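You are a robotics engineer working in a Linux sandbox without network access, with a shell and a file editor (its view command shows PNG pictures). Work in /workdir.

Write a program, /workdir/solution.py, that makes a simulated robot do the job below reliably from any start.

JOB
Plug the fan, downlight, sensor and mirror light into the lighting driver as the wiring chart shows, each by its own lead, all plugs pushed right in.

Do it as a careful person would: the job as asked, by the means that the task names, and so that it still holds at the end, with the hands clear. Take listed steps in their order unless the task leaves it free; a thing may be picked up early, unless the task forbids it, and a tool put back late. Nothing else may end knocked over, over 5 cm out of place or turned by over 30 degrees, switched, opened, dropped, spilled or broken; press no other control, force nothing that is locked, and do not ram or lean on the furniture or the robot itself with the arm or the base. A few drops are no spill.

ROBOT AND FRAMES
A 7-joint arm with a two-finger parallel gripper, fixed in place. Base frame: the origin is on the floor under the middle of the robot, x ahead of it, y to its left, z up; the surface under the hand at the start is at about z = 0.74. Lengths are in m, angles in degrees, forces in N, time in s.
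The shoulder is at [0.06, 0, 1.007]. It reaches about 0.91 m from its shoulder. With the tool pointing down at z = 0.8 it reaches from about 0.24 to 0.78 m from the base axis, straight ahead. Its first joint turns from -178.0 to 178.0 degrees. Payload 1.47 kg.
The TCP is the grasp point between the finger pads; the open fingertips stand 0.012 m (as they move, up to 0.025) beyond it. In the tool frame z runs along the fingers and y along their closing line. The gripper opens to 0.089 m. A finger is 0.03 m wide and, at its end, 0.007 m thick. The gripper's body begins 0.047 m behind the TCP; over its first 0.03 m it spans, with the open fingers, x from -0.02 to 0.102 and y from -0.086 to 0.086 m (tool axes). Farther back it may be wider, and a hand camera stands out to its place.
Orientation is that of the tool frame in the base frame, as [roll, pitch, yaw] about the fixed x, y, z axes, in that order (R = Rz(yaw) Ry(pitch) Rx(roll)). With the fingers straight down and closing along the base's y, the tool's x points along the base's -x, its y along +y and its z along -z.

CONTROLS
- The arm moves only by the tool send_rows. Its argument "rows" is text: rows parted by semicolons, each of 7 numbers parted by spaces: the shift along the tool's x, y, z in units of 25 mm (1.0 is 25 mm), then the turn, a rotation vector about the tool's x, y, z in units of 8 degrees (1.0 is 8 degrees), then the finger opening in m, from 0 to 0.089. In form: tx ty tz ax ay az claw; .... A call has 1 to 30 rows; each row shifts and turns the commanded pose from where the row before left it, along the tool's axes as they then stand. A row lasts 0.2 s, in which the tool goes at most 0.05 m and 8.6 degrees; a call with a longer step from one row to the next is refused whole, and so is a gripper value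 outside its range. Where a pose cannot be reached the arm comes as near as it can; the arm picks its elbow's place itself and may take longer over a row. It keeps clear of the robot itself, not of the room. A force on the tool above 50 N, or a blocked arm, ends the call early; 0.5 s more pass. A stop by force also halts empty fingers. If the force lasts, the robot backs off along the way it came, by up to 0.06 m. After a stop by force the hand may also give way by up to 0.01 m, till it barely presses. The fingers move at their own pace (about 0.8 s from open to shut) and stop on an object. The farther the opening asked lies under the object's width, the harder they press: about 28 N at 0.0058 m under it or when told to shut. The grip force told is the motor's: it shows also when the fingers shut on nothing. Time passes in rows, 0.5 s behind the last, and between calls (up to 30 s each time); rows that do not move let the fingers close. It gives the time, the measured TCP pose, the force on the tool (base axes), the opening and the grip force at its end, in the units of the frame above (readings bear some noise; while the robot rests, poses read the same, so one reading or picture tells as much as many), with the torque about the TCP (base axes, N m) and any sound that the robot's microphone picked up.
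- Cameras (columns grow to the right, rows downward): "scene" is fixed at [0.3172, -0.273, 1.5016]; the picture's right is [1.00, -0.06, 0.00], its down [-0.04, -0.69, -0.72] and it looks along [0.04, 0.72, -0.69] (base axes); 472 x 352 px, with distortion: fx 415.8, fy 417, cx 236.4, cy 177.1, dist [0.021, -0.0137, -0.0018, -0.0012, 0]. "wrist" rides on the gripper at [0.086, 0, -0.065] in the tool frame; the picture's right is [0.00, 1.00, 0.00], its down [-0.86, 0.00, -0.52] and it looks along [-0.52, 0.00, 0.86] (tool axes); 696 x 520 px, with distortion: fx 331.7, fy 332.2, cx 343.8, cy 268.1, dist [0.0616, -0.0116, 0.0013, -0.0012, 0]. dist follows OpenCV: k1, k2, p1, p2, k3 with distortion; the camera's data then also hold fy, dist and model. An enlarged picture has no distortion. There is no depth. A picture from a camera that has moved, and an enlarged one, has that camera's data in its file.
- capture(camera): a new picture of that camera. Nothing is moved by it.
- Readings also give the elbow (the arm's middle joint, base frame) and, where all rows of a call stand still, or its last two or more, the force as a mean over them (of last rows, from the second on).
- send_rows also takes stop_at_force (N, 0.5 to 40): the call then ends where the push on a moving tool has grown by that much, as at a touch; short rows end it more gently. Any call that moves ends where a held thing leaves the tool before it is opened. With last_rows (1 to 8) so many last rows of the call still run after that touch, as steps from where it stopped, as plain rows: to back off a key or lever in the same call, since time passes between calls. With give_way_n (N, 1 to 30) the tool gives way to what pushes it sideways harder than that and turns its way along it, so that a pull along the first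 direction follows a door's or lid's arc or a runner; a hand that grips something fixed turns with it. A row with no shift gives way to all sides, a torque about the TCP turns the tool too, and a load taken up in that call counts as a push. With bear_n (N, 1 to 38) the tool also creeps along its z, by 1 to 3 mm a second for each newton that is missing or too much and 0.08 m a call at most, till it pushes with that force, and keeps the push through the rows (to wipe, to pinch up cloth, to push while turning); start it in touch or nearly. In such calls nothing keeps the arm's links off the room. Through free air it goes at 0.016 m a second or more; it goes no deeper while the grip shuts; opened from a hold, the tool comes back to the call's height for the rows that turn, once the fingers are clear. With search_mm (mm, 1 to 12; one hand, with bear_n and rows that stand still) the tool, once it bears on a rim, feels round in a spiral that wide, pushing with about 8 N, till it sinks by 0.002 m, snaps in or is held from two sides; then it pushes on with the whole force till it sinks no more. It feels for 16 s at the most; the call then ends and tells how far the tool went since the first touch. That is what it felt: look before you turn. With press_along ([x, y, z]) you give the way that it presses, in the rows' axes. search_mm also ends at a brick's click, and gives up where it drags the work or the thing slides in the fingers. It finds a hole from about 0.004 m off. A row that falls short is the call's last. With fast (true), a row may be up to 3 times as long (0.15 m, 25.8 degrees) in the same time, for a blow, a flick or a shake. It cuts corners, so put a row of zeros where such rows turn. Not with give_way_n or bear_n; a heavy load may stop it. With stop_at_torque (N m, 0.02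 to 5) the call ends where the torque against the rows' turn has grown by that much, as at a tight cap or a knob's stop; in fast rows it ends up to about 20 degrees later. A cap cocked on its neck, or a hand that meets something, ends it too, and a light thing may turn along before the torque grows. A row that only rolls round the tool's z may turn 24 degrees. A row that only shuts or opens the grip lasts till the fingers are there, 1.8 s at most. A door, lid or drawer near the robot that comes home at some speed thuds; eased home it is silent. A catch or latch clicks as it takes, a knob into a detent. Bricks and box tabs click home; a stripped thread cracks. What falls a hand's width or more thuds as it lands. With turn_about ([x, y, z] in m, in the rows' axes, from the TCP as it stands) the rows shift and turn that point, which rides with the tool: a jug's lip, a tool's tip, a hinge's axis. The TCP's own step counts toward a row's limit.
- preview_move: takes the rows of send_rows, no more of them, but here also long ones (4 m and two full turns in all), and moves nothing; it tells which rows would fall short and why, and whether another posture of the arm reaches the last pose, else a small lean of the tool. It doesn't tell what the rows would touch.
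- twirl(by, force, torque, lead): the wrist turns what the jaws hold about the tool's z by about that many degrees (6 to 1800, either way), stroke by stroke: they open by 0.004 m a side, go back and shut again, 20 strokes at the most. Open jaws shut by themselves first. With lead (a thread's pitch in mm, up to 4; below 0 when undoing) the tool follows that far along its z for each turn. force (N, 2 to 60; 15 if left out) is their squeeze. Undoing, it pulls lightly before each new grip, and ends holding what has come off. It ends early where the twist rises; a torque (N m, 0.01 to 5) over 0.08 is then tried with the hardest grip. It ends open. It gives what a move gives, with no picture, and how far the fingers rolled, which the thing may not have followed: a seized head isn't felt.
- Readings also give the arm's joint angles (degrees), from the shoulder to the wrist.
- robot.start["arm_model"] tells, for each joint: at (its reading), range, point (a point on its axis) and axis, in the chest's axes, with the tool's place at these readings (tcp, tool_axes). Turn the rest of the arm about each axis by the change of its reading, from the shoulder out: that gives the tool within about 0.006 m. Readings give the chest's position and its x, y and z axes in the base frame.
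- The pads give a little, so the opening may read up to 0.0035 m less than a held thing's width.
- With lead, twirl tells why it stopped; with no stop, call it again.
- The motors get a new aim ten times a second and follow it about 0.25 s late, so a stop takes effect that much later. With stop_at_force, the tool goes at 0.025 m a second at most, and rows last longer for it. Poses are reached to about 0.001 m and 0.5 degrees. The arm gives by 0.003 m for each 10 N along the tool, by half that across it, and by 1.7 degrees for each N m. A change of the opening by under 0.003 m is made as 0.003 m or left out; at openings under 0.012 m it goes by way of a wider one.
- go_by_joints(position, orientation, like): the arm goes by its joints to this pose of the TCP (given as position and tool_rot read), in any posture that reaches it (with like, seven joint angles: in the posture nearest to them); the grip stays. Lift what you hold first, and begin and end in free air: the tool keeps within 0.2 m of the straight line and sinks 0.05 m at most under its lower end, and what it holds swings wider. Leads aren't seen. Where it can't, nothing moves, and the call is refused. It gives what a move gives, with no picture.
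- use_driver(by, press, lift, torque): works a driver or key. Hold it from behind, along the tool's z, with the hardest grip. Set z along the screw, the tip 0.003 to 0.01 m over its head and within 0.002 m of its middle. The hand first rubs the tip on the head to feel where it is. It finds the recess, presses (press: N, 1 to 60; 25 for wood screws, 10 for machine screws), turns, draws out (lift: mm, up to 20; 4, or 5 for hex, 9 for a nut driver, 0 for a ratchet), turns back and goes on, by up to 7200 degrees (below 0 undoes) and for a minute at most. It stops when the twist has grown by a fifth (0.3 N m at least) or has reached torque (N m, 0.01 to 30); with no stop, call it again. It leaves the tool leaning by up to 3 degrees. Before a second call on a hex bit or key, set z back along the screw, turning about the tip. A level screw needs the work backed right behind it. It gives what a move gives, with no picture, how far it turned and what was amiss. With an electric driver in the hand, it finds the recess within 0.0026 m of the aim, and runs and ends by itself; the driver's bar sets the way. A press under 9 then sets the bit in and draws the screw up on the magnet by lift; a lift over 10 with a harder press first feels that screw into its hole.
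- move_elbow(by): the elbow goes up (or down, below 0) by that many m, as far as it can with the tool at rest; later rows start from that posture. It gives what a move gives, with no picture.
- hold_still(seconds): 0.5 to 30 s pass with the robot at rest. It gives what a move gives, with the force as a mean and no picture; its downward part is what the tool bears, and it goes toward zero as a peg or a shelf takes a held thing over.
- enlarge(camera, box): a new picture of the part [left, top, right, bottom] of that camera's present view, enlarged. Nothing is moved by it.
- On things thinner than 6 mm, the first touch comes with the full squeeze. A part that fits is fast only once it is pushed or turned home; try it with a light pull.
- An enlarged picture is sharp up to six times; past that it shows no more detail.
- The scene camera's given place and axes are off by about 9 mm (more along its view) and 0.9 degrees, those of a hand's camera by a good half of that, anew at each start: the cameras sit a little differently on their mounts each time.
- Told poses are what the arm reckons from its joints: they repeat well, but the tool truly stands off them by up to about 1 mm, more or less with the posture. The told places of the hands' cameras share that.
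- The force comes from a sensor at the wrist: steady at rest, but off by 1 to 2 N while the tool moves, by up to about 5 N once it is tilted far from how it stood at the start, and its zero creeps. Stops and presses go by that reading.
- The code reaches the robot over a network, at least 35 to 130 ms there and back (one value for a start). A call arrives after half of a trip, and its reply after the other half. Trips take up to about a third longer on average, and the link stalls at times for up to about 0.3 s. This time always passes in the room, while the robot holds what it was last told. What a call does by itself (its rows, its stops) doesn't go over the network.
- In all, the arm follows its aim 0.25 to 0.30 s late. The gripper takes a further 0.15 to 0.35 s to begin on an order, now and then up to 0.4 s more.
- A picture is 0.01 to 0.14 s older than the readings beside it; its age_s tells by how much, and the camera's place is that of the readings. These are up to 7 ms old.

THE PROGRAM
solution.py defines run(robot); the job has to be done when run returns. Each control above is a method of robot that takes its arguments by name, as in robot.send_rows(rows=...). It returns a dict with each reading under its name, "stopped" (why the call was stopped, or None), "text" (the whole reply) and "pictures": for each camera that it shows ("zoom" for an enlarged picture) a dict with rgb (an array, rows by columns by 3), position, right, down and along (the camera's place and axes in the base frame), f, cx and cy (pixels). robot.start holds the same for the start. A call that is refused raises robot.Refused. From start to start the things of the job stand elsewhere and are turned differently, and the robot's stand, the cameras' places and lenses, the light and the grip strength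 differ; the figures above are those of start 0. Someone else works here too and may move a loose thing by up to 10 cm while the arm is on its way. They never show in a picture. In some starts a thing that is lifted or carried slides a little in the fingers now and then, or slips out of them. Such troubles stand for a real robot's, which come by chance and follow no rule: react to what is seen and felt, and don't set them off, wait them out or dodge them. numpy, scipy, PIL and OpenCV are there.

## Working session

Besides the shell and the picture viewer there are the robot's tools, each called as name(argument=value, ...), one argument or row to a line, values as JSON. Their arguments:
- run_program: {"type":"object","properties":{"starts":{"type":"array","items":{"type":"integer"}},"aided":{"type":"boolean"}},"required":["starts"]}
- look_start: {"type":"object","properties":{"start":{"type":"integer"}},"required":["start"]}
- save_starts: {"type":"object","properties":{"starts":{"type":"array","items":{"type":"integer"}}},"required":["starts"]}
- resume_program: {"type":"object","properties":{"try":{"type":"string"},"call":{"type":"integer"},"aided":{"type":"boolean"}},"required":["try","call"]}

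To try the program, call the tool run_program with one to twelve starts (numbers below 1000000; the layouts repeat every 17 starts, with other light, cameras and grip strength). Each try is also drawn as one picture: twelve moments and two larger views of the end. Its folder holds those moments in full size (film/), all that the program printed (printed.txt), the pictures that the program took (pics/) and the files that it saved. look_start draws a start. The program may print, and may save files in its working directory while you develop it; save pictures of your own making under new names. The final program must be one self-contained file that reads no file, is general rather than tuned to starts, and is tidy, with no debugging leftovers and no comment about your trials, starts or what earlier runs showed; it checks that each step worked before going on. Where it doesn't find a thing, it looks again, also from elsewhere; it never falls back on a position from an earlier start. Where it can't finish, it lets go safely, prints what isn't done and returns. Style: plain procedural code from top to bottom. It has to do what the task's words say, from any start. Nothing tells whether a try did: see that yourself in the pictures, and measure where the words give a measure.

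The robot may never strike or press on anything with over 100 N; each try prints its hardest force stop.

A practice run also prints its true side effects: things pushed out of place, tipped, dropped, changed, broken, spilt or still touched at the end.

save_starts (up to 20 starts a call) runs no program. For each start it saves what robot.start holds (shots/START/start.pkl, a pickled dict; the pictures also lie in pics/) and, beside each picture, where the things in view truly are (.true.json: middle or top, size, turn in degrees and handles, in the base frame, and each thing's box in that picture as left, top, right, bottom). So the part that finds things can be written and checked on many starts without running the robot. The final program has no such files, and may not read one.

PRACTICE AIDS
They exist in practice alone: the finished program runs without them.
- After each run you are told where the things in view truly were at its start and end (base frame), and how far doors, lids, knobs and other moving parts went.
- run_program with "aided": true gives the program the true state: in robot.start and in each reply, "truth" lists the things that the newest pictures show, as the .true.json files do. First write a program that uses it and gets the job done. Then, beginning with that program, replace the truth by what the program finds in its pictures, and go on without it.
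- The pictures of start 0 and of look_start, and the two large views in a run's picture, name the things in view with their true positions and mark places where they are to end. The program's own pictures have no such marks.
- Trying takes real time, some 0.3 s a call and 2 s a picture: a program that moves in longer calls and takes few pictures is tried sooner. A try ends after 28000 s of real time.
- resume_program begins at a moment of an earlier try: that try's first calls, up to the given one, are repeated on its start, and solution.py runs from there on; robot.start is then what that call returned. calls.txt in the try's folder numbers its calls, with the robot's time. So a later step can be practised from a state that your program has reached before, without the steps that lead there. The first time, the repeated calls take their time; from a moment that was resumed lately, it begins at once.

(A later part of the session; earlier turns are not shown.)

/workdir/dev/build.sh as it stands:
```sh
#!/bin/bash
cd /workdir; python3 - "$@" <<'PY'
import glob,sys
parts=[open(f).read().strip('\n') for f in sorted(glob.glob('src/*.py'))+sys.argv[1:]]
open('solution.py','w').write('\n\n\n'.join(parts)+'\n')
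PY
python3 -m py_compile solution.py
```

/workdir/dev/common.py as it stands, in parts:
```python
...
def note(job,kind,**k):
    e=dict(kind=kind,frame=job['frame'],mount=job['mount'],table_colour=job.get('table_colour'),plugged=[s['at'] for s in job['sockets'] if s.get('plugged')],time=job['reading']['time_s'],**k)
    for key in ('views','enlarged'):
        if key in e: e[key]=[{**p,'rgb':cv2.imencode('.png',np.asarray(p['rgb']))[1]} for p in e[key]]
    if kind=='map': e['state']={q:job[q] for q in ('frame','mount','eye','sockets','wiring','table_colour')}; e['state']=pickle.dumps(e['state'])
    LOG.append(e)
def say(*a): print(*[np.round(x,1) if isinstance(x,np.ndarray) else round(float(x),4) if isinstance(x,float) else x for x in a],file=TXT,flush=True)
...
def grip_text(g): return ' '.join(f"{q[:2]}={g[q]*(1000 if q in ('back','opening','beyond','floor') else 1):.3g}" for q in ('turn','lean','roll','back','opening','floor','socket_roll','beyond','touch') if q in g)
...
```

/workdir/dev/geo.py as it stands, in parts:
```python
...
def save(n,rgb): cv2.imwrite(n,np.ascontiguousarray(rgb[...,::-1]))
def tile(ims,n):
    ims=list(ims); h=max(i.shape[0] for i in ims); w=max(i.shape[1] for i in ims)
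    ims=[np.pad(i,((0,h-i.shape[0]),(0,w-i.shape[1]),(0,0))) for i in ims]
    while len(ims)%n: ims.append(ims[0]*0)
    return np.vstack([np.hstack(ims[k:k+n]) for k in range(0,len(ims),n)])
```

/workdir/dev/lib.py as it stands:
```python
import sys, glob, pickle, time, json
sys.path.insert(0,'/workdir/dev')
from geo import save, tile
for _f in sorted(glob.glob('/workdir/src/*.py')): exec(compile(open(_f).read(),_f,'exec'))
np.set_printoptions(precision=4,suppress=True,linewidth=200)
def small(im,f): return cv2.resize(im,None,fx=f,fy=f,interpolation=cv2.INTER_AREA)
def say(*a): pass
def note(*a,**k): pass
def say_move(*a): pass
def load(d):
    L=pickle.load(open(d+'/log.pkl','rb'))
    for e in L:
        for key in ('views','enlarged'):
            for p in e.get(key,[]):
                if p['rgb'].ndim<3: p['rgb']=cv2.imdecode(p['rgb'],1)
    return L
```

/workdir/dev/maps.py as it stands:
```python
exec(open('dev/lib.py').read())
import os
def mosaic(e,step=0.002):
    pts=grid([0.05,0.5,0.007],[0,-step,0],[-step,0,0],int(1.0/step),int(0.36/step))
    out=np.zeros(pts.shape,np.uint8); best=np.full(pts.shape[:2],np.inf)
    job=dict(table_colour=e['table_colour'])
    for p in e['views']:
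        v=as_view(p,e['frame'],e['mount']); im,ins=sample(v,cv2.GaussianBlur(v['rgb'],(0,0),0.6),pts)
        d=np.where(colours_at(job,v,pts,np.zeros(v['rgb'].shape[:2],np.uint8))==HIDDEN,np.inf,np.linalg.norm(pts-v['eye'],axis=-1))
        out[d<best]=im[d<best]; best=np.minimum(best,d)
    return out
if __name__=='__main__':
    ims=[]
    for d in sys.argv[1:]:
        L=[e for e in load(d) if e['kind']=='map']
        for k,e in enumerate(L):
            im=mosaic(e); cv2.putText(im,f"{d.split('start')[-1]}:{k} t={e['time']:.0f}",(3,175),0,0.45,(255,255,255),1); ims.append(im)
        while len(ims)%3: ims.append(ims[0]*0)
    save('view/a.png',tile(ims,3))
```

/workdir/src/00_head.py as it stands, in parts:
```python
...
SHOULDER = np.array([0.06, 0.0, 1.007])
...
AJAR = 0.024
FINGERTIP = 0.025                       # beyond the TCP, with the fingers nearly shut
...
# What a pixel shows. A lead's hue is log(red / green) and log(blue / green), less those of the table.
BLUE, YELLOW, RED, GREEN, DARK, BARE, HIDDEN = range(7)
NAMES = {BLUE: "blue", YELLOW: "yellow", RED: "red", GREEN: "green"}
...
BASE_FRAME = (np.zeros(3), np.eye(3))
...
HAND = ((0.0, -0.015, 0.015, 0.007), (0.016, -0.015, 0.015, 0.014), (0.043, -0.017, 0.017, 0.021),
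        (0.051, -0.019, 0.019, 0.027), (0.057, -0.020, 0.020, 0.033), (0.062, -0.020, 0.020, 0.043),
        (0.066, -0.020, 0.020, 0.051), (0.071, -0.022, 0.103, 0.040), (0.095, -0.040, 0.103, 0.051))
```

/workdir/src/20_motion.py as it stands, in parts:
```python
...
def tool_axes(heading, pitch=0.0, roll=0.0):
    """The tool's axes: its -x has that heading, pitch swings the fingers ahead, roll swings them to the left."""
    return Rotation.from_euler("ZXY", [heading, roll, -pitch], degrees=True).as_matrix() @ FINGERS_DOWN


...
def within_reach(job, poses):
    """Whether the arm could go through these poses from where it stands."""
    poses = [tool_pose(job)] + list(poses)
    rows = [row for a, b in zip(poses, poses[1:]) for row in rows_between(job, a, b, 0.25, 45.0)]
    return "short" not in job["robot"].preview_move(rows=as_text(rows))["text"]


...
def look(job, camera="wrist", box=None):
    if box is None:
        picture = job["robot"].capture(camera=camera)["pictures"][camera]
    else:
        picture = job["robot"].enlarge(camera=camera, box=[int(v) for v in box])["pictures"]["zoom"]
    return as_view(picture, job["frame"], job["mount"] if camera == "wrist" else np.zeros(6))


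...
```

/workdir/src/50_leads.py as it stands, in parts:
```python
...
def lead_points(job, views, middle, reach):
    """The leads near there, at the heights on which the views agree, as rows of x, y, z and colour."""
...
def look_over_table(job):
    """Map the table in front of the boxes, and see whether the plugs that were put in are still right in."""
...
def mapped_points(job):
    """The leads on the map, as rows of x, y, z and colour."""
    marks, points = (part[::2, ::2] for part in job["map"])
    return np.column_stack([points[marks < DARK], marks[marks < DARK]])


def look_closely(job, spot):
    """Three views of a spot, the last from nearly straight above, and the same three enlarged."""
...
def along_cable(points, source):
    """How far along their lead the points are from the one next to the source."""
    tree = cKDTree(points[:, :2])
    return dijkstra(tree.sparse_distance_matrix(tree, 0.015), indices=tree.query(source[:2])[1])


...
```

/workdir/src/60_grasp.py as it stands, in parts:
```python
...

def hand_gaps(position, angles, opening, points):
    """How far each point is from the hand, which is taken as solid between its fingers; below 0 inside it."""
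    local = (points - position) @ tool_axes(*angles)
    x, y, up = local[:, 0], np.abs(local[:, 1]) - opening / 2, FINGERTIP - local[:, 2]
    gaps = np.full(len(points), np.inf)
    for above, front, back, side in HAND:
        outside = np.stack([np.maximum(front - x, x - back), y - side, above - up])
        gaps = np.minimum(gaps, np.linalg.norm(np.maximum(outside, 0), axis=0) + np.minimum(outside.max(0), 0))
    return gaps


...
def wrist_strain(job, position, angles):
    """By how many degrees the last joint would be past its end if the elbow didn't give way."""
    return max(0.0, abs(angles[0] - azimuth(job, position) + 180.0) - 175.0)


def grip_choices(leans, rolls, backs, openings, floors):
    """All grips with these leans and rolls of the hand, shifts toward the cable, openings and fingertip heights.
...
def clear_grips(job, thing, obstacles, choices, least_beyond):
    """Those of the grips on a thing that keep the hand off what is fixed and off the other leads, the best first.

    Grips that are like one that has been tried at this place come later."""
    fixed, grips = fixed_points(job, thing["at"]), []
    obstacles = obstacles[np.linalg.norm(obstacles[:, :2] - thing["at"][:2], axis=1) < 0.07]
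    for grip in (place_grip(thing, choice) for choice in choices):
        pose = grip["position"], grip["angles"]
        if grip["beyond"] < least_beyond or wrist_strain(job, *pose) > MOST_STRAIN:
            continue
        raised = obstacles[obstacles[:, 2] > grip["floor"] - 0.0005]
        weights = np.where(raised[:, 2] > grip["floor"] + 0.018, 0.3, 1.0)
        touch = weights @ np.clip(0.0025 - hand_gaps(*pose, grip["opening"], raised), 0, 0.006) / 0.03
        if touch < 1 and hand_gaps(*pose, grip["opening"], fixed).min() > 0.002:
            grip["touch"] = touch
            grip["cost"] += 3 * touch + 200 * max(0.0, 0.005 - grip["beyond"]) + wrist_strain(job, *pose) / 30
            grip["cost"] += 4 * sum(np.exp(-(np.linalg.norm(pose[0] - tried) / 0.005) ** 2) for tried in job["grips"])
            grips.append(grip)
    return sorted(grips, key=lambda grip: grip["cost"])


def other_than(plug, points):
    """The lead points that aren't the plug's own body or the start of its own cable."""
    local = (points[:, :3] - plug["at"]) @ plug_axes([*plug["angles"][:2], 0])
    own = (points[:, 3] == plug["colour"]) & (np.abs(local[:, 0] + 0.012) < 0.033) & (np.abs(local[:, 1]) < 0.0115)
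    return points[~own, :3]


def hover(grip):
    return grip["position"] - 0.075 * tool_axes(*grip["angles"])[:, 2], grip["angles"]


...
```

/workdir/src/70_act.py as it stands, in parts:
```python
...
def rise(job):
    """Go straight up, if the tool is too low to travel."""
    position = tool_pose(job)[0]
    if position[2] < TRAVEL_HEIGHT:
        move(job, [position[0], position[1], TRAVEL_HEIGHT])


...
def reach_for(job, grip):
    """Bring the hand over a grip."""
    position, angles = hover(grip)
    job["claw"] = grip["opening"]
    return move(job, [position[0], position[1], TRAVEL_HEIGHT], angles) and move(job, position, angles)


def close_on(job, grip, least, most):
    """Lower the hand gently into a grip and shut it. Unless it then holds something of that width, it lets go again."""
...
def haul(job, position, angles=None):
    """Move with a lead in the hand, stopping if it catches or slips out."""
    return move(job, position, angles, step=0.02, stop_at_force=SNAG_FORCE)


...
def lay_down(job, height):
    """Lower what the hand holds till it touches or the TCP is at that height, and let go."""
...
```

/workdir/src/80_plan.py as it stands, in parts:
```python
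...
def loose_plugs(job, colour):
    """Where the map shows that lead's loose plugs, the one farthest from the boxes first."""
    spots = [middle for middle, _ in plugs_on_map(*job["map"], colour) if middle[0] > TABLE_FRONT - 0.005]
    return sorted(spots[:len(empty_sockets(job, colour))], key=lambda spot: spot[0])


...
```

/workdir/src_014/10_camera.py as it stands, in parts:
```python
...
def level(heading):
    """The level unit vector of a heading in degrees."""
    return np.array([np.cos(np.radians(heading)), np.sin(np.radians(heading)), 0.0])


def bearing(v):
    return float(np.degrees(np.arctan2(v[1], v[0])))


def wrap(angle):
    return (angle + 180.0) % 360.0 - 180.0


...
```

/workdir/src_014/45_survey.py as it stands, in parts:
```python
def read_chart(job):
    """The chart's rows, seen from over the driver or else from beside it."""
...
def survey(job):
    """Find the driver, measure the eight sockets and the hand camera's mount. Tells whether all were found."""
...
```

View /workdir/view/a.png

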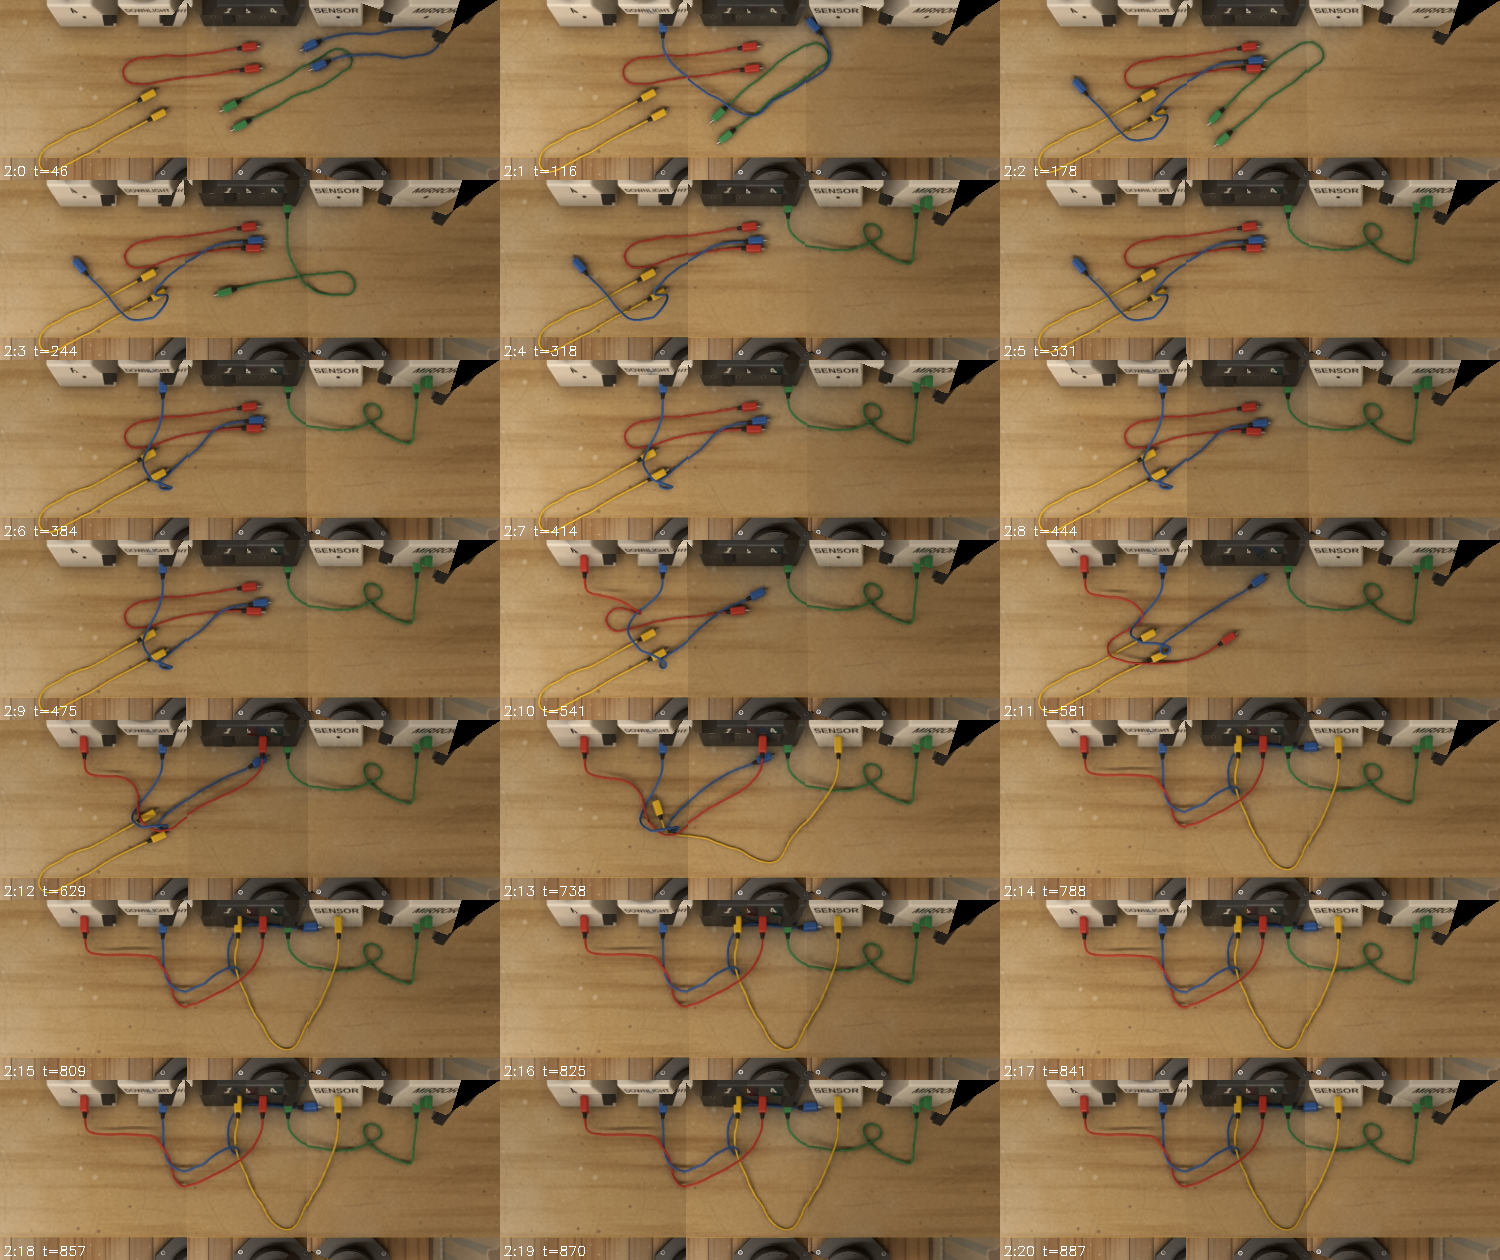

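```bash
cd /workdir && cat > dev/t_geo.py <<'E'
exec(open('dev/lib.py').read())
for d in sorted(glob.glob('runs/01[46]_*')):
    L=pickle.load(open(d+'/log.pkl','rb')); e=[e for e in L if e['kind']=='map'][0]
    o,b=e['frame']; print(d,((SHOULDER-o)@b).round(3), round(bearing(b[:,0])))
E
python3 dev/t_geo.py; cat src/45_survey.py; cat shots/0/pics/*scene*.true.json | head -c 2500
```

```text
runs/014_start12 [-0.532 -0.033  0.267] 45
runs/014_start16 [-0.465 -0.09   0.267] 0
runs/014_start4 [-0.632 -0.132  0.266] 45
runs/014_start5 [-0.465 -0.09   0.266] 0
runs/014_start7 [-0.632 -0.133  0.266] 45
runs/014_start8 [-0.582 -0.033  0.268] 45
runs/016_start0 [-0.583 -0.083  0.267] 45
runs/016_start1 [-0.582 -0.082  0.267] 45
runs/016_start10 [-0.532 -0.083  0.267] 45
runs/016_start11 [-0.532 -0.033  0.267] 45
runs/016_start15 [-0.582 -0.082  0.267] 45
runs/016_start16 [-0.465 -0.09   0.267] 0
runs/016_start2 [-0.533 -0.183  0.267] 45
runs/016_start3 [-0.533 -0.033  0.267] 45
runs/016_start4 [-0.632 -0.132  0.266] 45
runs/016_start6 [-0.632 -0.081  0.266] 45
runs/016_start8 [-0.582 -0.033  0.268] 45
runs/016_start9 [-0.582 -0.132  0.266] 45
def read_chart(job):
    """The chart's rows, seen from over the driver or else from beside it."""
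    for y, heading in ((0.0, -10.0), (0.12, -25.0), (-0.12, 5.0), (0.12, 0.0), (-0.12, -25.0)):
        rows = chart_rows(job, look_from(job, (-0.08 - abs(y) / 2, y, 0.36), (heading, 33.0, 0.0)))
        wiring = rows and match_chart(job, rows)
        if wiring:
            return wiring
    return None


def survey(job):
    """Find the driver, measure the eight sockets and the hand camera's mount. Tells whether all were found."""
    if not find_driver(job):
        return False
    view = look_from(job, (-0.16, 0.0, 0.34), (-10.0, 0.0, 0.0))
    job["frame"] = driver_frame(as_view(view["told"], BASE_FRAME, job["mount"])) or job["frame"]
    view = as_view(view["told"], job["frame"], job["mount"])
    tint, inside = sample(view, chroma(view["rgb"]), grid([-0.04, 0.25, 0], [0, -0.005, 0], [-0.005, 0, 0], 100, 30))
    job["table_colour"] = np.median(tint[inside], 0)
    pictures = []
    for shift in (0.0, 0.04, -0.04):
        for x, y, z, heading, pitch in SOCKET_VIEWS:
            pictures.append(look_from(job, (x, y + shift, z), (heading, pitch, 0.0))["told"])
        for with_ports in (False, True):
            groups = gather_holes(job, pictures, with_ports)
            error = calibrate(job, groups) if len(groups) >= 3 else np.inf
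        if error < 1.0 and [s["is_port"] for s in job["sockets"]].count(True) == 4 and len(job["sockets"]) == 8:
            return True
    return False
{"time_s": 0.0, "things": [{"name": "blue lead", "centre": [0.559, 0.226, 0.743], "corners": [[0.648, 0.165, 0.742], [0.474, 0.323, 0.747], [0.455, 0.284, 0.747], [0.627, 0.145, 0.742]], "top_z": 0.747, "box": [291, 232, 396, 301]}, {"name": "blue plug", "centre": [0.434, 0.294, 0.747], "size": [0.014, 0.014, 0.05], "yaw": 177.0, "tilt": 90, "foot_top_z": [0.74, 0.754], "box": [271, 238, 292, 249]}, {"name": "blue plug", "centre": [0.454, 0.333, 0.747], "size": [0.014, 0.014, 0.05], "yaw": 139.0, "tilt": 90, "foot_top_z": [0.74, 0.754], "box": [277, 224, 299, 234]}, {"name": "yellow lead", "centre": [0.211, 0.477, 0.743], "corners": [[0.186, 0.581, 0.742], [0.157, 0.571, 0.742], [0.232, 0.354, 0.747], [0.274, 0.369, 0.747]], "top_z": 0.747, "box": [164, 163, 209, 226]}, {"name": "yellow plug", "centre": [0.24, 0.332, 0.747], "size": [0.014, 0.014, 0.05], "yaw": 179.0, "tilt": 90, "foot_top_z": [0.74, 0.754], "box": [190, 226, 200, 243]}, {"name": "yellow plug", "centre": [0.282, 0.347, 0.747], "size": [0.014, 0.014, 0.05], "yaw": 30.0, "tilt": 90, "foot_top_z": [0.74, 0.754], "box": [208, 220, 217, 236]}, {"name": "red lead", "centre": [0.235, 0.563, 0.744], "corners": [[0.348, 0.501, 0.747], [0.16, 0.636, 0.742], [0.14, 0.611, 0.743], [0.314, 0.474, 0.747]], "top_z": 0.747, "box": [160, 151, 237, 188]}, {"name": "red plug", "centre": [0.328, 0.456, 0.747], "size": [0.014, 0.014, 0.05], "yaw": -19.0, "tilt": 90, "foot_top_z": [0.74, 0.754], "box": [224, 188, 238, 200]}, {"name": "red plug", "centre": [0.362, 0.483, 0.747], "size": [0.014, 0.014, 0.05], "yaw": 146.0, "tilt": 90, "foot_top_z": [0.74, 0.754], "box": [236,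 179, 251, 191]}, {"name": "green lead", "centre": [0.507, 0.123, 0.743], "corners": [[0.598, 0.071, 0.742], [0.429, 0.22, 0.747], [0.4, 0.187, 0.747], [0.575, 0.04, 0.742]], "top_z": 0.747, "box": [272, 272, 387, 354]}, {"name": "green plug", "centre": [0.382, 0.202, 0.747], "size": [0.014, 0.014, 0.05], "yaw": -71.0, "tilt": 90, "foot_top_z": [0.74, 0.754], "box": [252, 273, 272, 288]}, {"name": "green plug", "centre": [0.411, 0.235, 0.747], "size": [0.014, 0.014, 0.05], "yaw": -122.0, "tilt": 90, "foot_top_z": [0.74, 0.754], "box": [264, 260, 285, 273]}]}
```

View /workdir/start0/pics/000_scene.png

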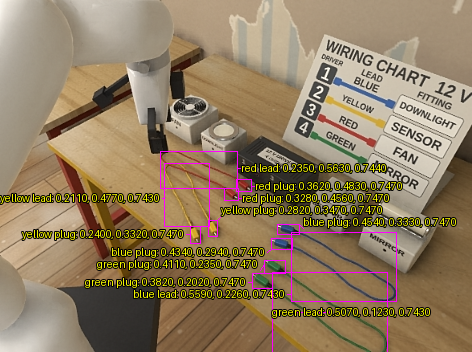

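```bash
cd /workdir && cp -r src src_016 && python3 - <<'E'
import re
p='src/60_grasp.py'; s=open(p).read()
s=s.replace('''def hand_gaps(position, angles, opening, points):
    """How far each point is from the hand, which is taken as solid between its fingers; below 0 inside it."""
    local = (points - position) @ tool_axes(*angles)
    x, y, up = local[:, 0], np.abs(local[:, 1]) - opening / 2, FINGERTIP - local[:, 2]
    gaps = np.full(len(points), np.inf)
    for above, front, back, side in HAND:
        outside = np.stack([np.maximum(front - x, x - back), y - side, above - up])
''','''def hand_gaps(position, angles, opening, points, wanted=False):
    """How far each point is from the hand; below 0 inside it, and between its fingers unless it is wanted there."""
    local = (points - position) @ tool_axes(*angles)
    x, y, up = local[:, 0], np.abs(local[:, 1]) - opening / 2, FINGERTIP - local[:, 2]
    gaps = np.full(len(points), np.inf)
    for above, front, back, side in HAND:
        outside = np.stack([np.maximum(front - x, x - back), np.maximum(y - side, np.where(wanted, -y, -1.0)), above - up])
''')
s=s.replace("hand_gaps(*pose, grip[\"opening\"], raised), 0, 0.006)","hand_gaps(*pose, grip[\"opening\"], raised[:, :3], raised[:, 3] == WANTED), 0, 0.006)")
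s=s.replace("    return points[~own, :3]\n","    return points[~own]\n")
open(p,'w').write(s)
p='src/00_head.py'; s=open(p).read()
s=s.replace("BLUE, YELLOW, RED, GREEN, DARK, BARE, HIDDEN = range(7)","BLUE, YELLOW, RED, GREEN, DARK, BARE, HIDDEN, WANTED = range(8)")
open(p,'w').write(s)
E
cat > dev/x_lift.py <<'E'
def cable_holds(points, colour, source, reach=0.1):
    """Places on that colour's cable, the nearest to the source first, each with the lead points, its own marked as WANTED."""
    own = np.flatnonzero(points[:, 3] == colour)
    if len(own) < 10:
        return
    cable, taken = points[own, :3], [np.ones(3)]
    distances = along_cable(cable, source)
    for k in np.argsort(distances)[:np.sum(distances < reach)]:
        apart = np.linalg.norm(cable - cable[k], axis=1)
        if np.linalg.norm(taken - cable[k], axis=1).min() < 0.006 or np.sum(apart < 0.01) < 8:
            continue
        taken.append(cable[k])
        patch, middle = cable[apart < 0.01, :2], cable[apart < 0.005].mean(0)
        along, across = np.linalg.svd(patch - patch.mean(0), full_matrices=False)[2]
        if np.abs((patch - patch.mean(0)) @ across).max() < 0.005:
            marked = points.copy()
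            marked[own[along_cable(cable, middle) < 0.035], 3] = WANTED
            yield {"at": middle, "angles": np.array([bearing(along) % 180 - 90 + 90, 0, 0]), "distance": distances[k]}, marked


def best_hold(job, points, colour, source, reach=0.1):
    choices = grip_choices((0, 12, -12), (0, 10, -10), (0.0,), (0.024, 0.034, 0.016), (-0.002,))
    for c in choices: c["cost"] = abs(c["lean"]) / 12 + abs(c["roll"]) / 8 + abs(c["opening"] - 0.024) * 30
    found = []
    for hold, marked in cable_holds(points, colour, source, reach):
        if found and hold["distance"] * 60 > min(f[0] for f in found):
            break
        grips = clear_grips(job, hold, marked, choices, 0.0005)
        if grips:
            found.append((grips[0]["cost"] + hold["distance"] * 60, hold, grips))
    return min(found, key=lambda f: f[0])[1:] if found else (None, [])


def lift_test(job, colour, P, h):
    spots = loose_plugs(job, colour)
    points = mapped_points(job) - [0, 0, 0.004, 0]
    cable = points[points[:, 3] == colour, :3]
    D = np.array([along_cable(cable, s) for s in spots]); d = D.min(0); d[~np.isfinite(d)] = 0
    bend = cable[d.argmax()]
    say("bend", bend * 1000, D[:, d.argmax()] * 1000)
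    views, _ = look_closely(job, bend)
    near = lead_points(job, views, bend, 0.06)
    hold, grips = best_hold(job, near, colour, bend)
    note(job, "cable", views=[v["told"] for v in views], at=bend, colour=colour, plug=None, points=near)
    if hold is None:
        say("no hold"); return
    h0 = bearing(cable[along_cable(cable, hold["at"]) < 0.12].mean(0) - hold["at"])
    L = 0.27
    P = np.array([*P, 0.0]); A = P - level(h) * L; T = P + 0.03 * level(h)
    H = L + 0.025 + 0.06 + FINGERTIP
    plans = []
    for grip in grips:
        for turn in (wrap(h - h0), wrap(h - h0) + 360, wrap(h - h0) - 360):
            ang = grip["angles"] + [turn, 0, 0]
            st = max(wrist_strain(job, A, ang), wrist_strain(job, T, ang))
            if st < 30: plans.append((grip["cost"] + st / 10 + abs(turn) / 200, grip, ang))
    for _, grip, ang in sorted(plans, key=lambda p: p[0])[:12]:
        g = grip["position"]
        path = [(g + [0, 0, 0.03], grip["angles"]), (np.array([-0.15, g[1], 0.2]), grip["angles"]),
                (np.array([-0.19, np.clip(g[1], -0.3, 0.2), H]), grip["angles"]), (T + [0, 0, H], ang), (T + [0, 0, L + 0.025 + FINGERTIP], ang)]
        for th, r in ((22, L + 0.015), (45, L + 0.012), (68, L + 0.02), (86, L + 0.03)):
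            path.append((T - level(h) * r * np.sin(np.radians(th)) + [0, 0, FINGERTIP + r * np.cos(np.radians(th))], ang))
        if within_reach(job, [hover(grip), (g, grip["angles"])] + path):
            break
    else:
        say("no reach", len(plans)); return
    say("hold", hold["at"] * 1000, hold["angles"], "d", hold["distance"], grip_text(grip), "h0", h0, "angles", grip["angles"], ang)
    if reach_for(job, grip) and close_on(job, grip, 0.001, 0.006):
        for k, (p, a) in enumerate(path):
            if not haul(job, p, a): break
            if k in (1, 2, 4, 6): note(job, "scene", views=[look(job, "scene")["told"]]); say("   F", job["reading"]["contact_force"], job["reading"]["grip_width"])
        lay_down(job, FINGERTIP + 0.001)
    rise(job)


def real_run(robot):
    picture = robot.start["pictures"]["wrist"]
    tool = Rotation.from_euler("xyz", robot.start["tool_rot"], degrees=True).as_matrix()
    job = {"robot": robot, "reading": robot.start, "heard": "", "claw": AJAR, "frame": BASE_FRAME, "mount": np.zeros(6),
           "eye": np.subtract(picture["position"], robot.start["position"]) @ tool, "sockets": [], "steps": dict.fromkeys(NAMES, 0), "tries": [], "grips": []}
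    survey(job); job["wiring"] = read_chart(job); look_over_table(job)
    lift_test(job, BLUE, (-0.13, 0.0), -55)
    look_over_table(job)
    lift_test(job, RED, (-0.13, -0.1), 55)
    look_over_table(job)
E
dev/build.sh dev/common.py dev/x_lift.py && echo ok
```

```text
ok
```

run_program(
  starts=[2,3,4,9,10,16],
  aided=true,
)

```text
start 2: the program ran to its end; ended at 172 s after 96 calls; force stops 0; side effects: none; picture: runs/017_start2/film.png
truly, at the start (base frame, m): blue lead middle [0.475, 0.29, 0.743]; blue plug middle [0.349, 0.351, 0.747], turned -31.0 degrees; blue plug middle [0.364, 0.392, 0.747], turned 142.0 degrees; yellow lead middle [-0.082, 0.573, 0.743]; yellow plug middle [0.05, 0.509, 0.747], turned -110.0 degrees; yellow plug middle [0.064, 0.551, 0.747], turned -112.0 degrees; red lead middle [0.147, 0.549, 0.743]; red plug middle [0.248, 0.442, 0.747], turned 57.0 degrees; red plug middle [0.275, 0.476, 0.747], turned 90.0 degrees; green lead middle [0.298, 0.356, 0.743]; green plug middle [0.152, 0.378, 0.747], turned -47.0 degrees; green plug middle [0.165, 0.42, 0.747], turned -96.0 degrees
truly, at the end (base frame, m): blue lead middle [0.475, 0.29, 0.743]; blue plug middle [0.349, 0.351, 0.747], turned -37.0 degrees; blue plug middle [0.364, 0.392, 0.747], turned 142.0 degrees; yellow lead middle [-0.082, 0.573, 0.743]; yellow plug middle [0.05, 0.509, 0.747], turned -110.0 degrees; yellow plug middle [0.064, 0.551, 0.747], turned -137.0 degrees; red lead middle [0.328, 0.171, 0.742]; red plug middle [0.348, 0.299, 0.747], turned -135.0 degrees; red plug middle [0.263, 0.319, 0.747], turned -164.0 degrees; green lead middle [0.298, 0.357, 0.743]; green plug middle [0.152, 0.378, 0.747], turned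 -13.0 degrees; green plug middle [0.165, 0.42, 0.747], turned -96.0 degrees

start 3: the program ran to its end; ended at 226 s after 113 calls; force stops 0; side effects: none; picture: runs/017_start3/film.png
truly, at the start (base frame, m): blue lead middle [0.519, 0.256, 0.743]; blue plug middle [0.41, 0.327, 0.747], turned -115.0 degrees; blue plug middle [0.42, 0.37, 0.747], turned 90.0 degrees; yellow lead middle [0.202, 0.402, 0.743]; yellow plug middle [0.29, 0.281, 0.747], turned -165.0 degrees; yellow plug middle [0.318, 0.315, 0.747], turned -118.0 degrees; red lead middle [0.211, 0.473, 0.743]; red plug middle [0.31, 0.376, 0.747], turned -46.0 degrees; red plug middle [0.347, 0.4, 0.747], turned 141.0 degrees; green lead middle [0.446, 0.078, 0.743]; green plug middle [0.354, 0.193, 0.747], turned -90.0 degrees; green plug middle [0.392, 0.215, 0.747], turned -141.0 degrees
truly, at the end (base frame, m): blue lead middle [0.112, 0.321, 0.735]; blue plug middle [0.238, 0.338, 0.747], turned 118.0 degrees; blue plug middle [0.25, 0.247, 0.747], turned 160.0 degrees; yellow lead middle [0.151, 0.368, 0.744]; yellow plug middle [0.289, 0.281, 0.747], turned 148.0 degrees; yellow plug middle [0.279, 0.353, 0.747], turned 34.0 degrees; red lead middle [0.425, 0.07, 0.744]; red plug middle [0.442, 0.215, 0.747], turned 160.0 degrees; red plug middle [0.374, 0.213, 0.747], turned 106.0 degrees; green lead middle [0.446, 0.078, 0.743]; green plug middle [0.354, 0.193, 0.747], turned 114.0 degrees; green plug middle [0.392, 0.215, 0.747], turned -171.0 degrees

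start 4: the program ran to its end; ended at 167 s after 86 calls; force stops 0; side effects: none; picture: runs/017_start4/film.png
truly, at the start (base frame, m): blue lead middle [0.603, 0.293, 0.744]; blue plug middle [0.496, 0.387, 0.747], turned 133.0 degrees; blue plug middle [0.525, 0.419, 0.747], turned 152.0 degrees; yellow lead middle [0.181, 0.583, 0.744]; yellow plug middle [0.22, 0.441, 0.747], turned 75.0 degrees; yellow plug middle [0.258, 0.459, 0.747], turned -65.0 degrees; red lead middle [0.174, 0.55, 0.744]; red plug middle [0.302, 0.48, 0.747], turned 160.0 degrees; red plug middle [0.32, 0.52, 0.747], turned -15.0 degrees; green lead middle [0.564, 0.25, 0.743]; green plug middle [0.437, 0.325, 0.747], turned -71.0 degrees; green plug middle [0.465, 0.359, 0.747], turned -122.0 degrees
truly, at the end (base frame, m): blue lead middle [0.148, 0.474, 0.743]; blue plug middle [0.297, 0.5, 0.748], turned -173.0 degrees; blue plug middle [0.278, 0.388, 0.747], turned 97.0 degrees; yellow lead middle [0.181, 0.583, 0.744]; yellow plug middle [0.22, 0.441, 0.747], turned 71.0 degrees; yellow plug middle [0.258, 0.459, 0.747], turned -65.0 degrees; red lead middle [0.174, 0.551, 0.744]; red plug middle [0.302, 0.48, 0.747], turned 154.0 degrees; red plug middle [0.32, 0.52, 0.747], turned -19.0 degrees; green lead middle [0.56, 0.245, 0.743]; green plug middle [0.437, 0.325, 0.747], turned 26.0 degrees; green plug middle [0.465, 0.358, 0.747], turned -36.0 degrees

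start 9: the program ran to its end; ended at 219 s after 111 calls; force stops 0; side effects: none; picture: runs/017_start9/film.png
truly, at the start (base frame, m): blue lead middle [0.482, 0.348, 0.743]; blue plug middle [0.35, 0.415, 0.747], turned -12.0 degrees; blue plug middle [0.375, 0.45, 0.747], turned 4.0 degrees; yellow lead middle [0.16, 0.544, 0.743]; yellow plug middle [0.194, 0.402, 0.747], turned -52.0 degrees; yellow plug middle [0.235, 0.417, 0.747], turned 129.0 degrees; red lead middle [0.092, 0.628, 0.744]; red plug middle [0.23, 0.571, 0.747], turned -10.0 degrees; red plug middle [0.238, 0.621, 0.747], turned -5.0 degrees; green lead middle [0.412, 0.289, 0.743]; green plug middle [0.271, 0.332, 0.747], turned -56.0 degrees; green plug middle [0.29, 0.371, 0.747], turned -106.0 degrees
truly, at the end (base frame, m): blue lead middle [0.128, 0.456, 0.746]; blue plug middle [0.264, 0.483, 0.747], turned 173.0 degrees; blue plug middle [0.281, 0.416, 0.75], turned 168.0 degrees; yellow lead middle [0.155, 0.542, 0.743]; yellow plug middle [0.194, 0.402, 0.747], turned -49.0 degrees; yellow plug middle [0.235, 0.417, 0.747], turned 175.0 degrees; red lead middle [0.382, 0.174, 0.743]; red plug middle [0.391, 0.331, 0.749], turned 33.0 degrees; red plug middle [0.343, 0.299, 0.751], turned 55.0 degrees; green lead middle [0.405, 0.276, 0.743]; green plug middle [0.271, 0.332, 0.747], turned 168.0 degrees; green plug middle [0.29, 0.371, 0.747], turned 149.0 degrees

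start 10: the program ran to its end; ended at 180 s after 99 calls; force stops 0; side effects: none; picture: runs/017_start10/film.png
truly, at the start (base frame, m): blue lead middle [0.525, 0.252, 0.743]; blue plug middle [0.405, 0.314, 0.747], turned -121.0 degrees; blue plug middle [0.417, 0.356, 0.747], turned 139.0 degrees; yellow lead middle [0.019, 0.475, 0.743]; yellow plug middle [0.125, 0.373, 0.747], turned -117.0 degrees; yellow plug middle [0.151, 0.409, 0.747], turned 76.0 degrees; red lead middle [0.184, 0.544, 0.743]; red plug middle [0.249, 0.412, 0.747], turned 32.0 degrees; red plug middle [0.285, 0.437, 0.747], turned 68.0 degrees; green lead middle [0.334, 0.194, 0.743]; green plug middle [0.278, 0.33, 0.747], turned -90.0 degrees; green plug middle [0.321, 0.34, 0.747], turned -157.0 degrees
truly, at the end (base frame, m): blue lead middle [0.525, 0.252, 0.743]; blue plug middle [0.405, 0.314, 0.747], turned -121.0 degrees; blue plug middle [0.417, 0.356, 0.747], turned 139.0 degrees; yellow lead middle [0.019, 0.475, 0.743]; yellow plug middle [0.125, 0.373, 0.747], turned -117.0 degrees; yellow plug middle [0.151, 0.409, 0.747], turned -95.0 degrees; red lead middle [0.398, 0.073, 0.737]; red plug middle [0.419, 0.238, 0.747], turned -178.0 degrees; red plug middle [0.323, 0.182, 0.749], turned -8.0 degrees; green lead middle [0.334, 0.194, 0.743]; green plug middle [0.278, 0.33, 0.747], turned -173.0 degrees; green plug middle [0.321, 0.34, 0.747], turned -157.0 degrees

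start 16: the program ran to its end; ended at 225 s after 116 calls; force stops 0; side effects: none; picture: runs/017_start16/film.png
truly, at the start (base frame, m): blue lead middle [0.45, -0.13, 0.745]; blue plug middle [0.473, 0.015, 0.747], turned -67.0 degrees; blue plug middle [0.514, 0.003, 0.747], turned 4.0 degrees; yellow lead middle [0.426, 0.232, 0.745]; yellow plug middle [0.388, 0.093, 0.747], turned 56.0 degrees; yellow plug middle [0.431, 0.086, 0.747], turned 30.0 degrees; red lead middle [0.401, 0.325, 0.743]; red plug middle [0.441, 0.184, 0.747], turned -9.0 degrees; red plug middle [0.481, 0.202, 0.747], turned 113.0 degrees; green lead middle [0.421, -0.131, 0.744]; green plug middle [0.312, -0.032, 0.747], turned -91.0 degrees; green plug middle [0.348, -0.004, 0.747], turned -139.0 degrees; wiring chart middle [0.802, 0.155, 0.873], turned -89.0 degrees
truly, at the end (base frame, m): blue lead middle [0.293, 0.214, 0.742]; blue plug middle [0.402, 0.104, 0.747], turned 122.0 degrees; blue plug middle [0.335, 0.08, 0.747], turned 71.0 degrees; yellow lead middle [0.384, 0.224, 0.743]; yellow plug middle [0.39, 0.09, 0.747], turned 103.0 degrees; yellow plug middle [0.429, 0.075, 0.747], turned -76.0 degrees; red lead middle [0.3, -0.07, 0.745]; red plug middle [0.272, -0.161, 0.749], turned 25.0 degrees; red plug middle [0.392, 0.157, 0.751], turned 166.0 degrees; green lead middle [0.361, -0.168, 0.743]; green plug middle [0.302, -0.051, 0.747], turned -48.0 degrees; green plug middle [0.344, -0.008, 0.747], turned 180.0 degrees
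```

```bash
cd /workdir && python3 dev/maps.py runs/017_* && for d in runs/017_*; do echo $d; cut -c1-200 $d/log.txt; done; cat > dev/t_scene.py <<'E'
exec(open('dev/lib.py').read())
ims=[e['views'][0]['rgb'] for d in sys.argv[1:] for e in load(d) if e['kind']=='scene']
save('view/b.png',tile(ims,4))
E
python3 dev/t_scene.py runs/017_start3 runs/017_start16
```

```text
runs/017_start10
map 0 t 46 in 0
bend [  -6. -332.    3.] [278.6   inf]
hold [ -19.3 -343.7    2. ] [7.7 0.  0. ] d 0.0165 tu=-360 le=12 ro=0 ba=0 op=24 fl=-2 be=0.901 to=0.0799 h0 122.5675 angles [-352.3   12.     0. ] [-169.9   12.     0. ]
   grip False short 2.1 width 0.0236
map 1 t 90 in 0
bend [-42. 322.   3.] [265.9 264. ]
hold [-41.9 323.7   2. ] [171.4   0.    0. ] d 0.0 tu=-180 le=0 ro=0 ba=0 op=24 fl=-2 be=4 to=0 h0 -100.6413 angles [-8.6  0.   0. ] [-213.    0.    0.]
   grip True short 1.9 width 0.0037
   F [0.0, 0.0, -0.5] 0.0031
   F [0.1, 0.1, -1.1] 0.0028
   F [0.1, -0.1, -0.2] 0.0025
   F [0.2, -0.2, -0.3] 0.0019
map 2 t 180 in 0
real 184 maps 3
runs/017_start16
map 0 t 42 in 0
bend [-112. -326.    3.] [269.6 270.6]
hold [-106.3 -326.5    4.1] [172.7   0.    0. ] d 0.006 tu=-180 le=0 ro=-10 ba=0 op=24 fl=-2 be=2.83 to=0.0689 h0 70.0767 angles [-7.3  0.  10. ] [-132.4    0.    10. ]
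   grip True short 1.6 width 0.0033
   F [0.0, 0.0, -0.1] 0.0033
   F [0.1, -0.2, -0.4] 0.0033
   F [1.0, 0.2, 0.0] 0.0033
   F [0.9, 0.5, 0.4] 0.0033
map 1 t 135 in 0
bend [-132.  200.    3.] [116.5   inf]
hold [-115.7  163.3    2. ] [116.9   0.    0. ] d 0.039 tu=-360 le=0 ro=0 ba=0 op=16 fl=-2 be=4 to=0 h0 -64.8718 angles [-243.1    0.     0. ] [-123.2    0.     0. ]
   grip True short 2.0 width 0.0036
   F [0.7, -0.2, -0.5] 0.0036
   F [0.5, -0.2, -0.2] 0.0036
   F [0.2, -0.3, 0.0] 0.0036
   F [0.5, -0.1, 0.2] 0.0036
map 2 t 225 in 0
real 271 maps 3
runs/017_start2
map 0 t 42 in 0
bend [ -12. -374.    3.] [  inf 258.5]
hold [ -22.2 -380.7    2. ] [3.7 0.  0. ] d 0.0114 tu=-360 le=12 ro=0 ba=0 op=24 fl=-2 be=0.901 to=0.0298 h0 78.4066 angles [-356.3   12.     0. ] [-129.7   12.     0. ]
   grip False short 2.4 width 0.0236
map 1 t 87 in 0
bend [-96. 256.   3.] [268.7 268.1]
hold [-101.1  252.7    2. ] [18.9  0.   0. ] d 0.0064 tu=0 le=0 ro=0 ba=0 op=24 fl=-2 be=4 to=0 h0 -77.6813 angles [18.9  0.   0. ] [-208.4    0.     0. ]
   grip True short 2.6 width 0.0036
   F [0.3, -0.1, -0.7] 0.0032
   F [0.1, 0.0, -0.5] 0.0032
   F [-0.2, -0.1, -0.2] 0.0028
   F [-0.2, 0.3, 0.1] 0.0028
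map 2 t 172 in 0
real 167 maps 3
runs/017_start3
map 0 t 47 in 0
bend [ -40. -288.    3.] [258.5   inf]
hold [ -38.3 -284.2    2. ] [169.3   0.    0. ] d 0.0 tu=-180 le=0 ro=0 ba=0 op=24 fl=-2 be=4 to=0.00384 h0 88.519 angles [-10.7   0.    0. ] [-154.2    0.     0. ]
   grip True short 3.1 width 0.0035
   F [-0.4, 0.2, -0.8] 0.0031
   F [0.0, -0.2, -0.5] 0.0031
   F [-0.1, -0.1, -0.2] 0.0023
   F [0.0, 0.0, 0.1] 0.002
map 1 t 138 in 0
bend [-96. 304.   3.] [268.4 267. ]
hold [-112.8  302.7    2. ] [30.3  0.   0. ] d 0.018 tu=0 le=0 ro=0 ba=0 op=24 fl=-2 be=4 to=0.00959 h0 -75.7356 angles [30.3  0.   0. ] [-198.9    0.     0. ]
   grip True short 3.0 width 0.0035
   F [0.1, 0.1, -0.7] 0.0031
   F [0.0, 0.1, -1.0] 0.0031
   F [-0.1, 0.2, -0.5] 0.0027
   F [-0.1, 0.4, -0.2] 0.0023
map 2 t 226 in 0
real 247 maps 3
runs/017_start4
map 0 t 47 in 0
bend [ -56. -414.    3.] [267.  266.4]
   MOVE [1, -456, 149] [-36, -12, 0] got [-81, -539, 123] [-36, -7, 0] F [0, 1, 0] 0.0244 J [2, 70, 27, 26, -24, 94, -175] None 
hold [ -44.2 -412.1    4.6] [19.  0.  0.] d 0.0121 tu=-360 le=0 ro=0 ba=0 op=16 fl=-2 be=6 to=0.251 h0 98.2581 angles [-341.    0.    0.] [-134.3    0.     0. ]
   grip True short 1.9 width 0.0032
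   F [-0.1, 0.1, 0.1] 0.0032
   F [-0.1, 0.4, -0.6] 0.0032
   F [0.1, 0.4, -0.3] 0.0032
   F [0.0, 0.3, 0.2] 0.0032
map 1 t 151 in 0
bend [-146.   92.    3.] [  inf 472.1]
no hold
map 2 t 167 in 0
real 189 maps 3
runs/017_start9
map 0 t 41 in 0
bend [ -24. -296.    3.] [267.5 269.1]
hold [ -30.  -292.5    2. ] [158.   0.   0.] d 0.0062 tu=-180 le=-12 ro=0 ba=0 op=16 fl=-2 be=0.901 to=0.0492 h0 89.9463 angles [-22.  12.   0.] [-167.   12.    0.]
   grip True short 2.0 width 0.0032
   F [0.1, 0.2, -0.4] 0.0029
   F [0.2, 0.4, -0.5] 0.0029
   F [0.0, 0.6, 0.0] 0.0029
   F [0.1, 0.2, -0.1] 0.0029
map 1 t 130 in 0
bend [-176.  380.    3.] [269.3 267.6]
   MOVE [-105, 380, 148] [0, -12, 0] got [-148, 428, 143] [0, -1, 0] F [0, 0, 0] 0.0239 J [94, 70, 14, 21, -13, 90, -126] None 
hold [-176.6  380.5    1.9] [40.2  0.   0. ] d 0.0 tu=0 le=0 ro=0 ba=0 op=24 fl=-2 be=3.89 to=0.026 h0 -55.9726 angles [40.2  0.   0. ] [-208.9    0.     0. ]
   grip True short 1.7 width 0.0036
   F [0.1, 0.2, -0.4] 0.0032
   F [0.0, 0.0, -0.3] 0.0025
   F [0.2, 0.2, -0.3] 0.0008
   F [-0.4, 0.2, 0.1] 0.0004
map 2 t 218 in 0
real 255 maps 3
```

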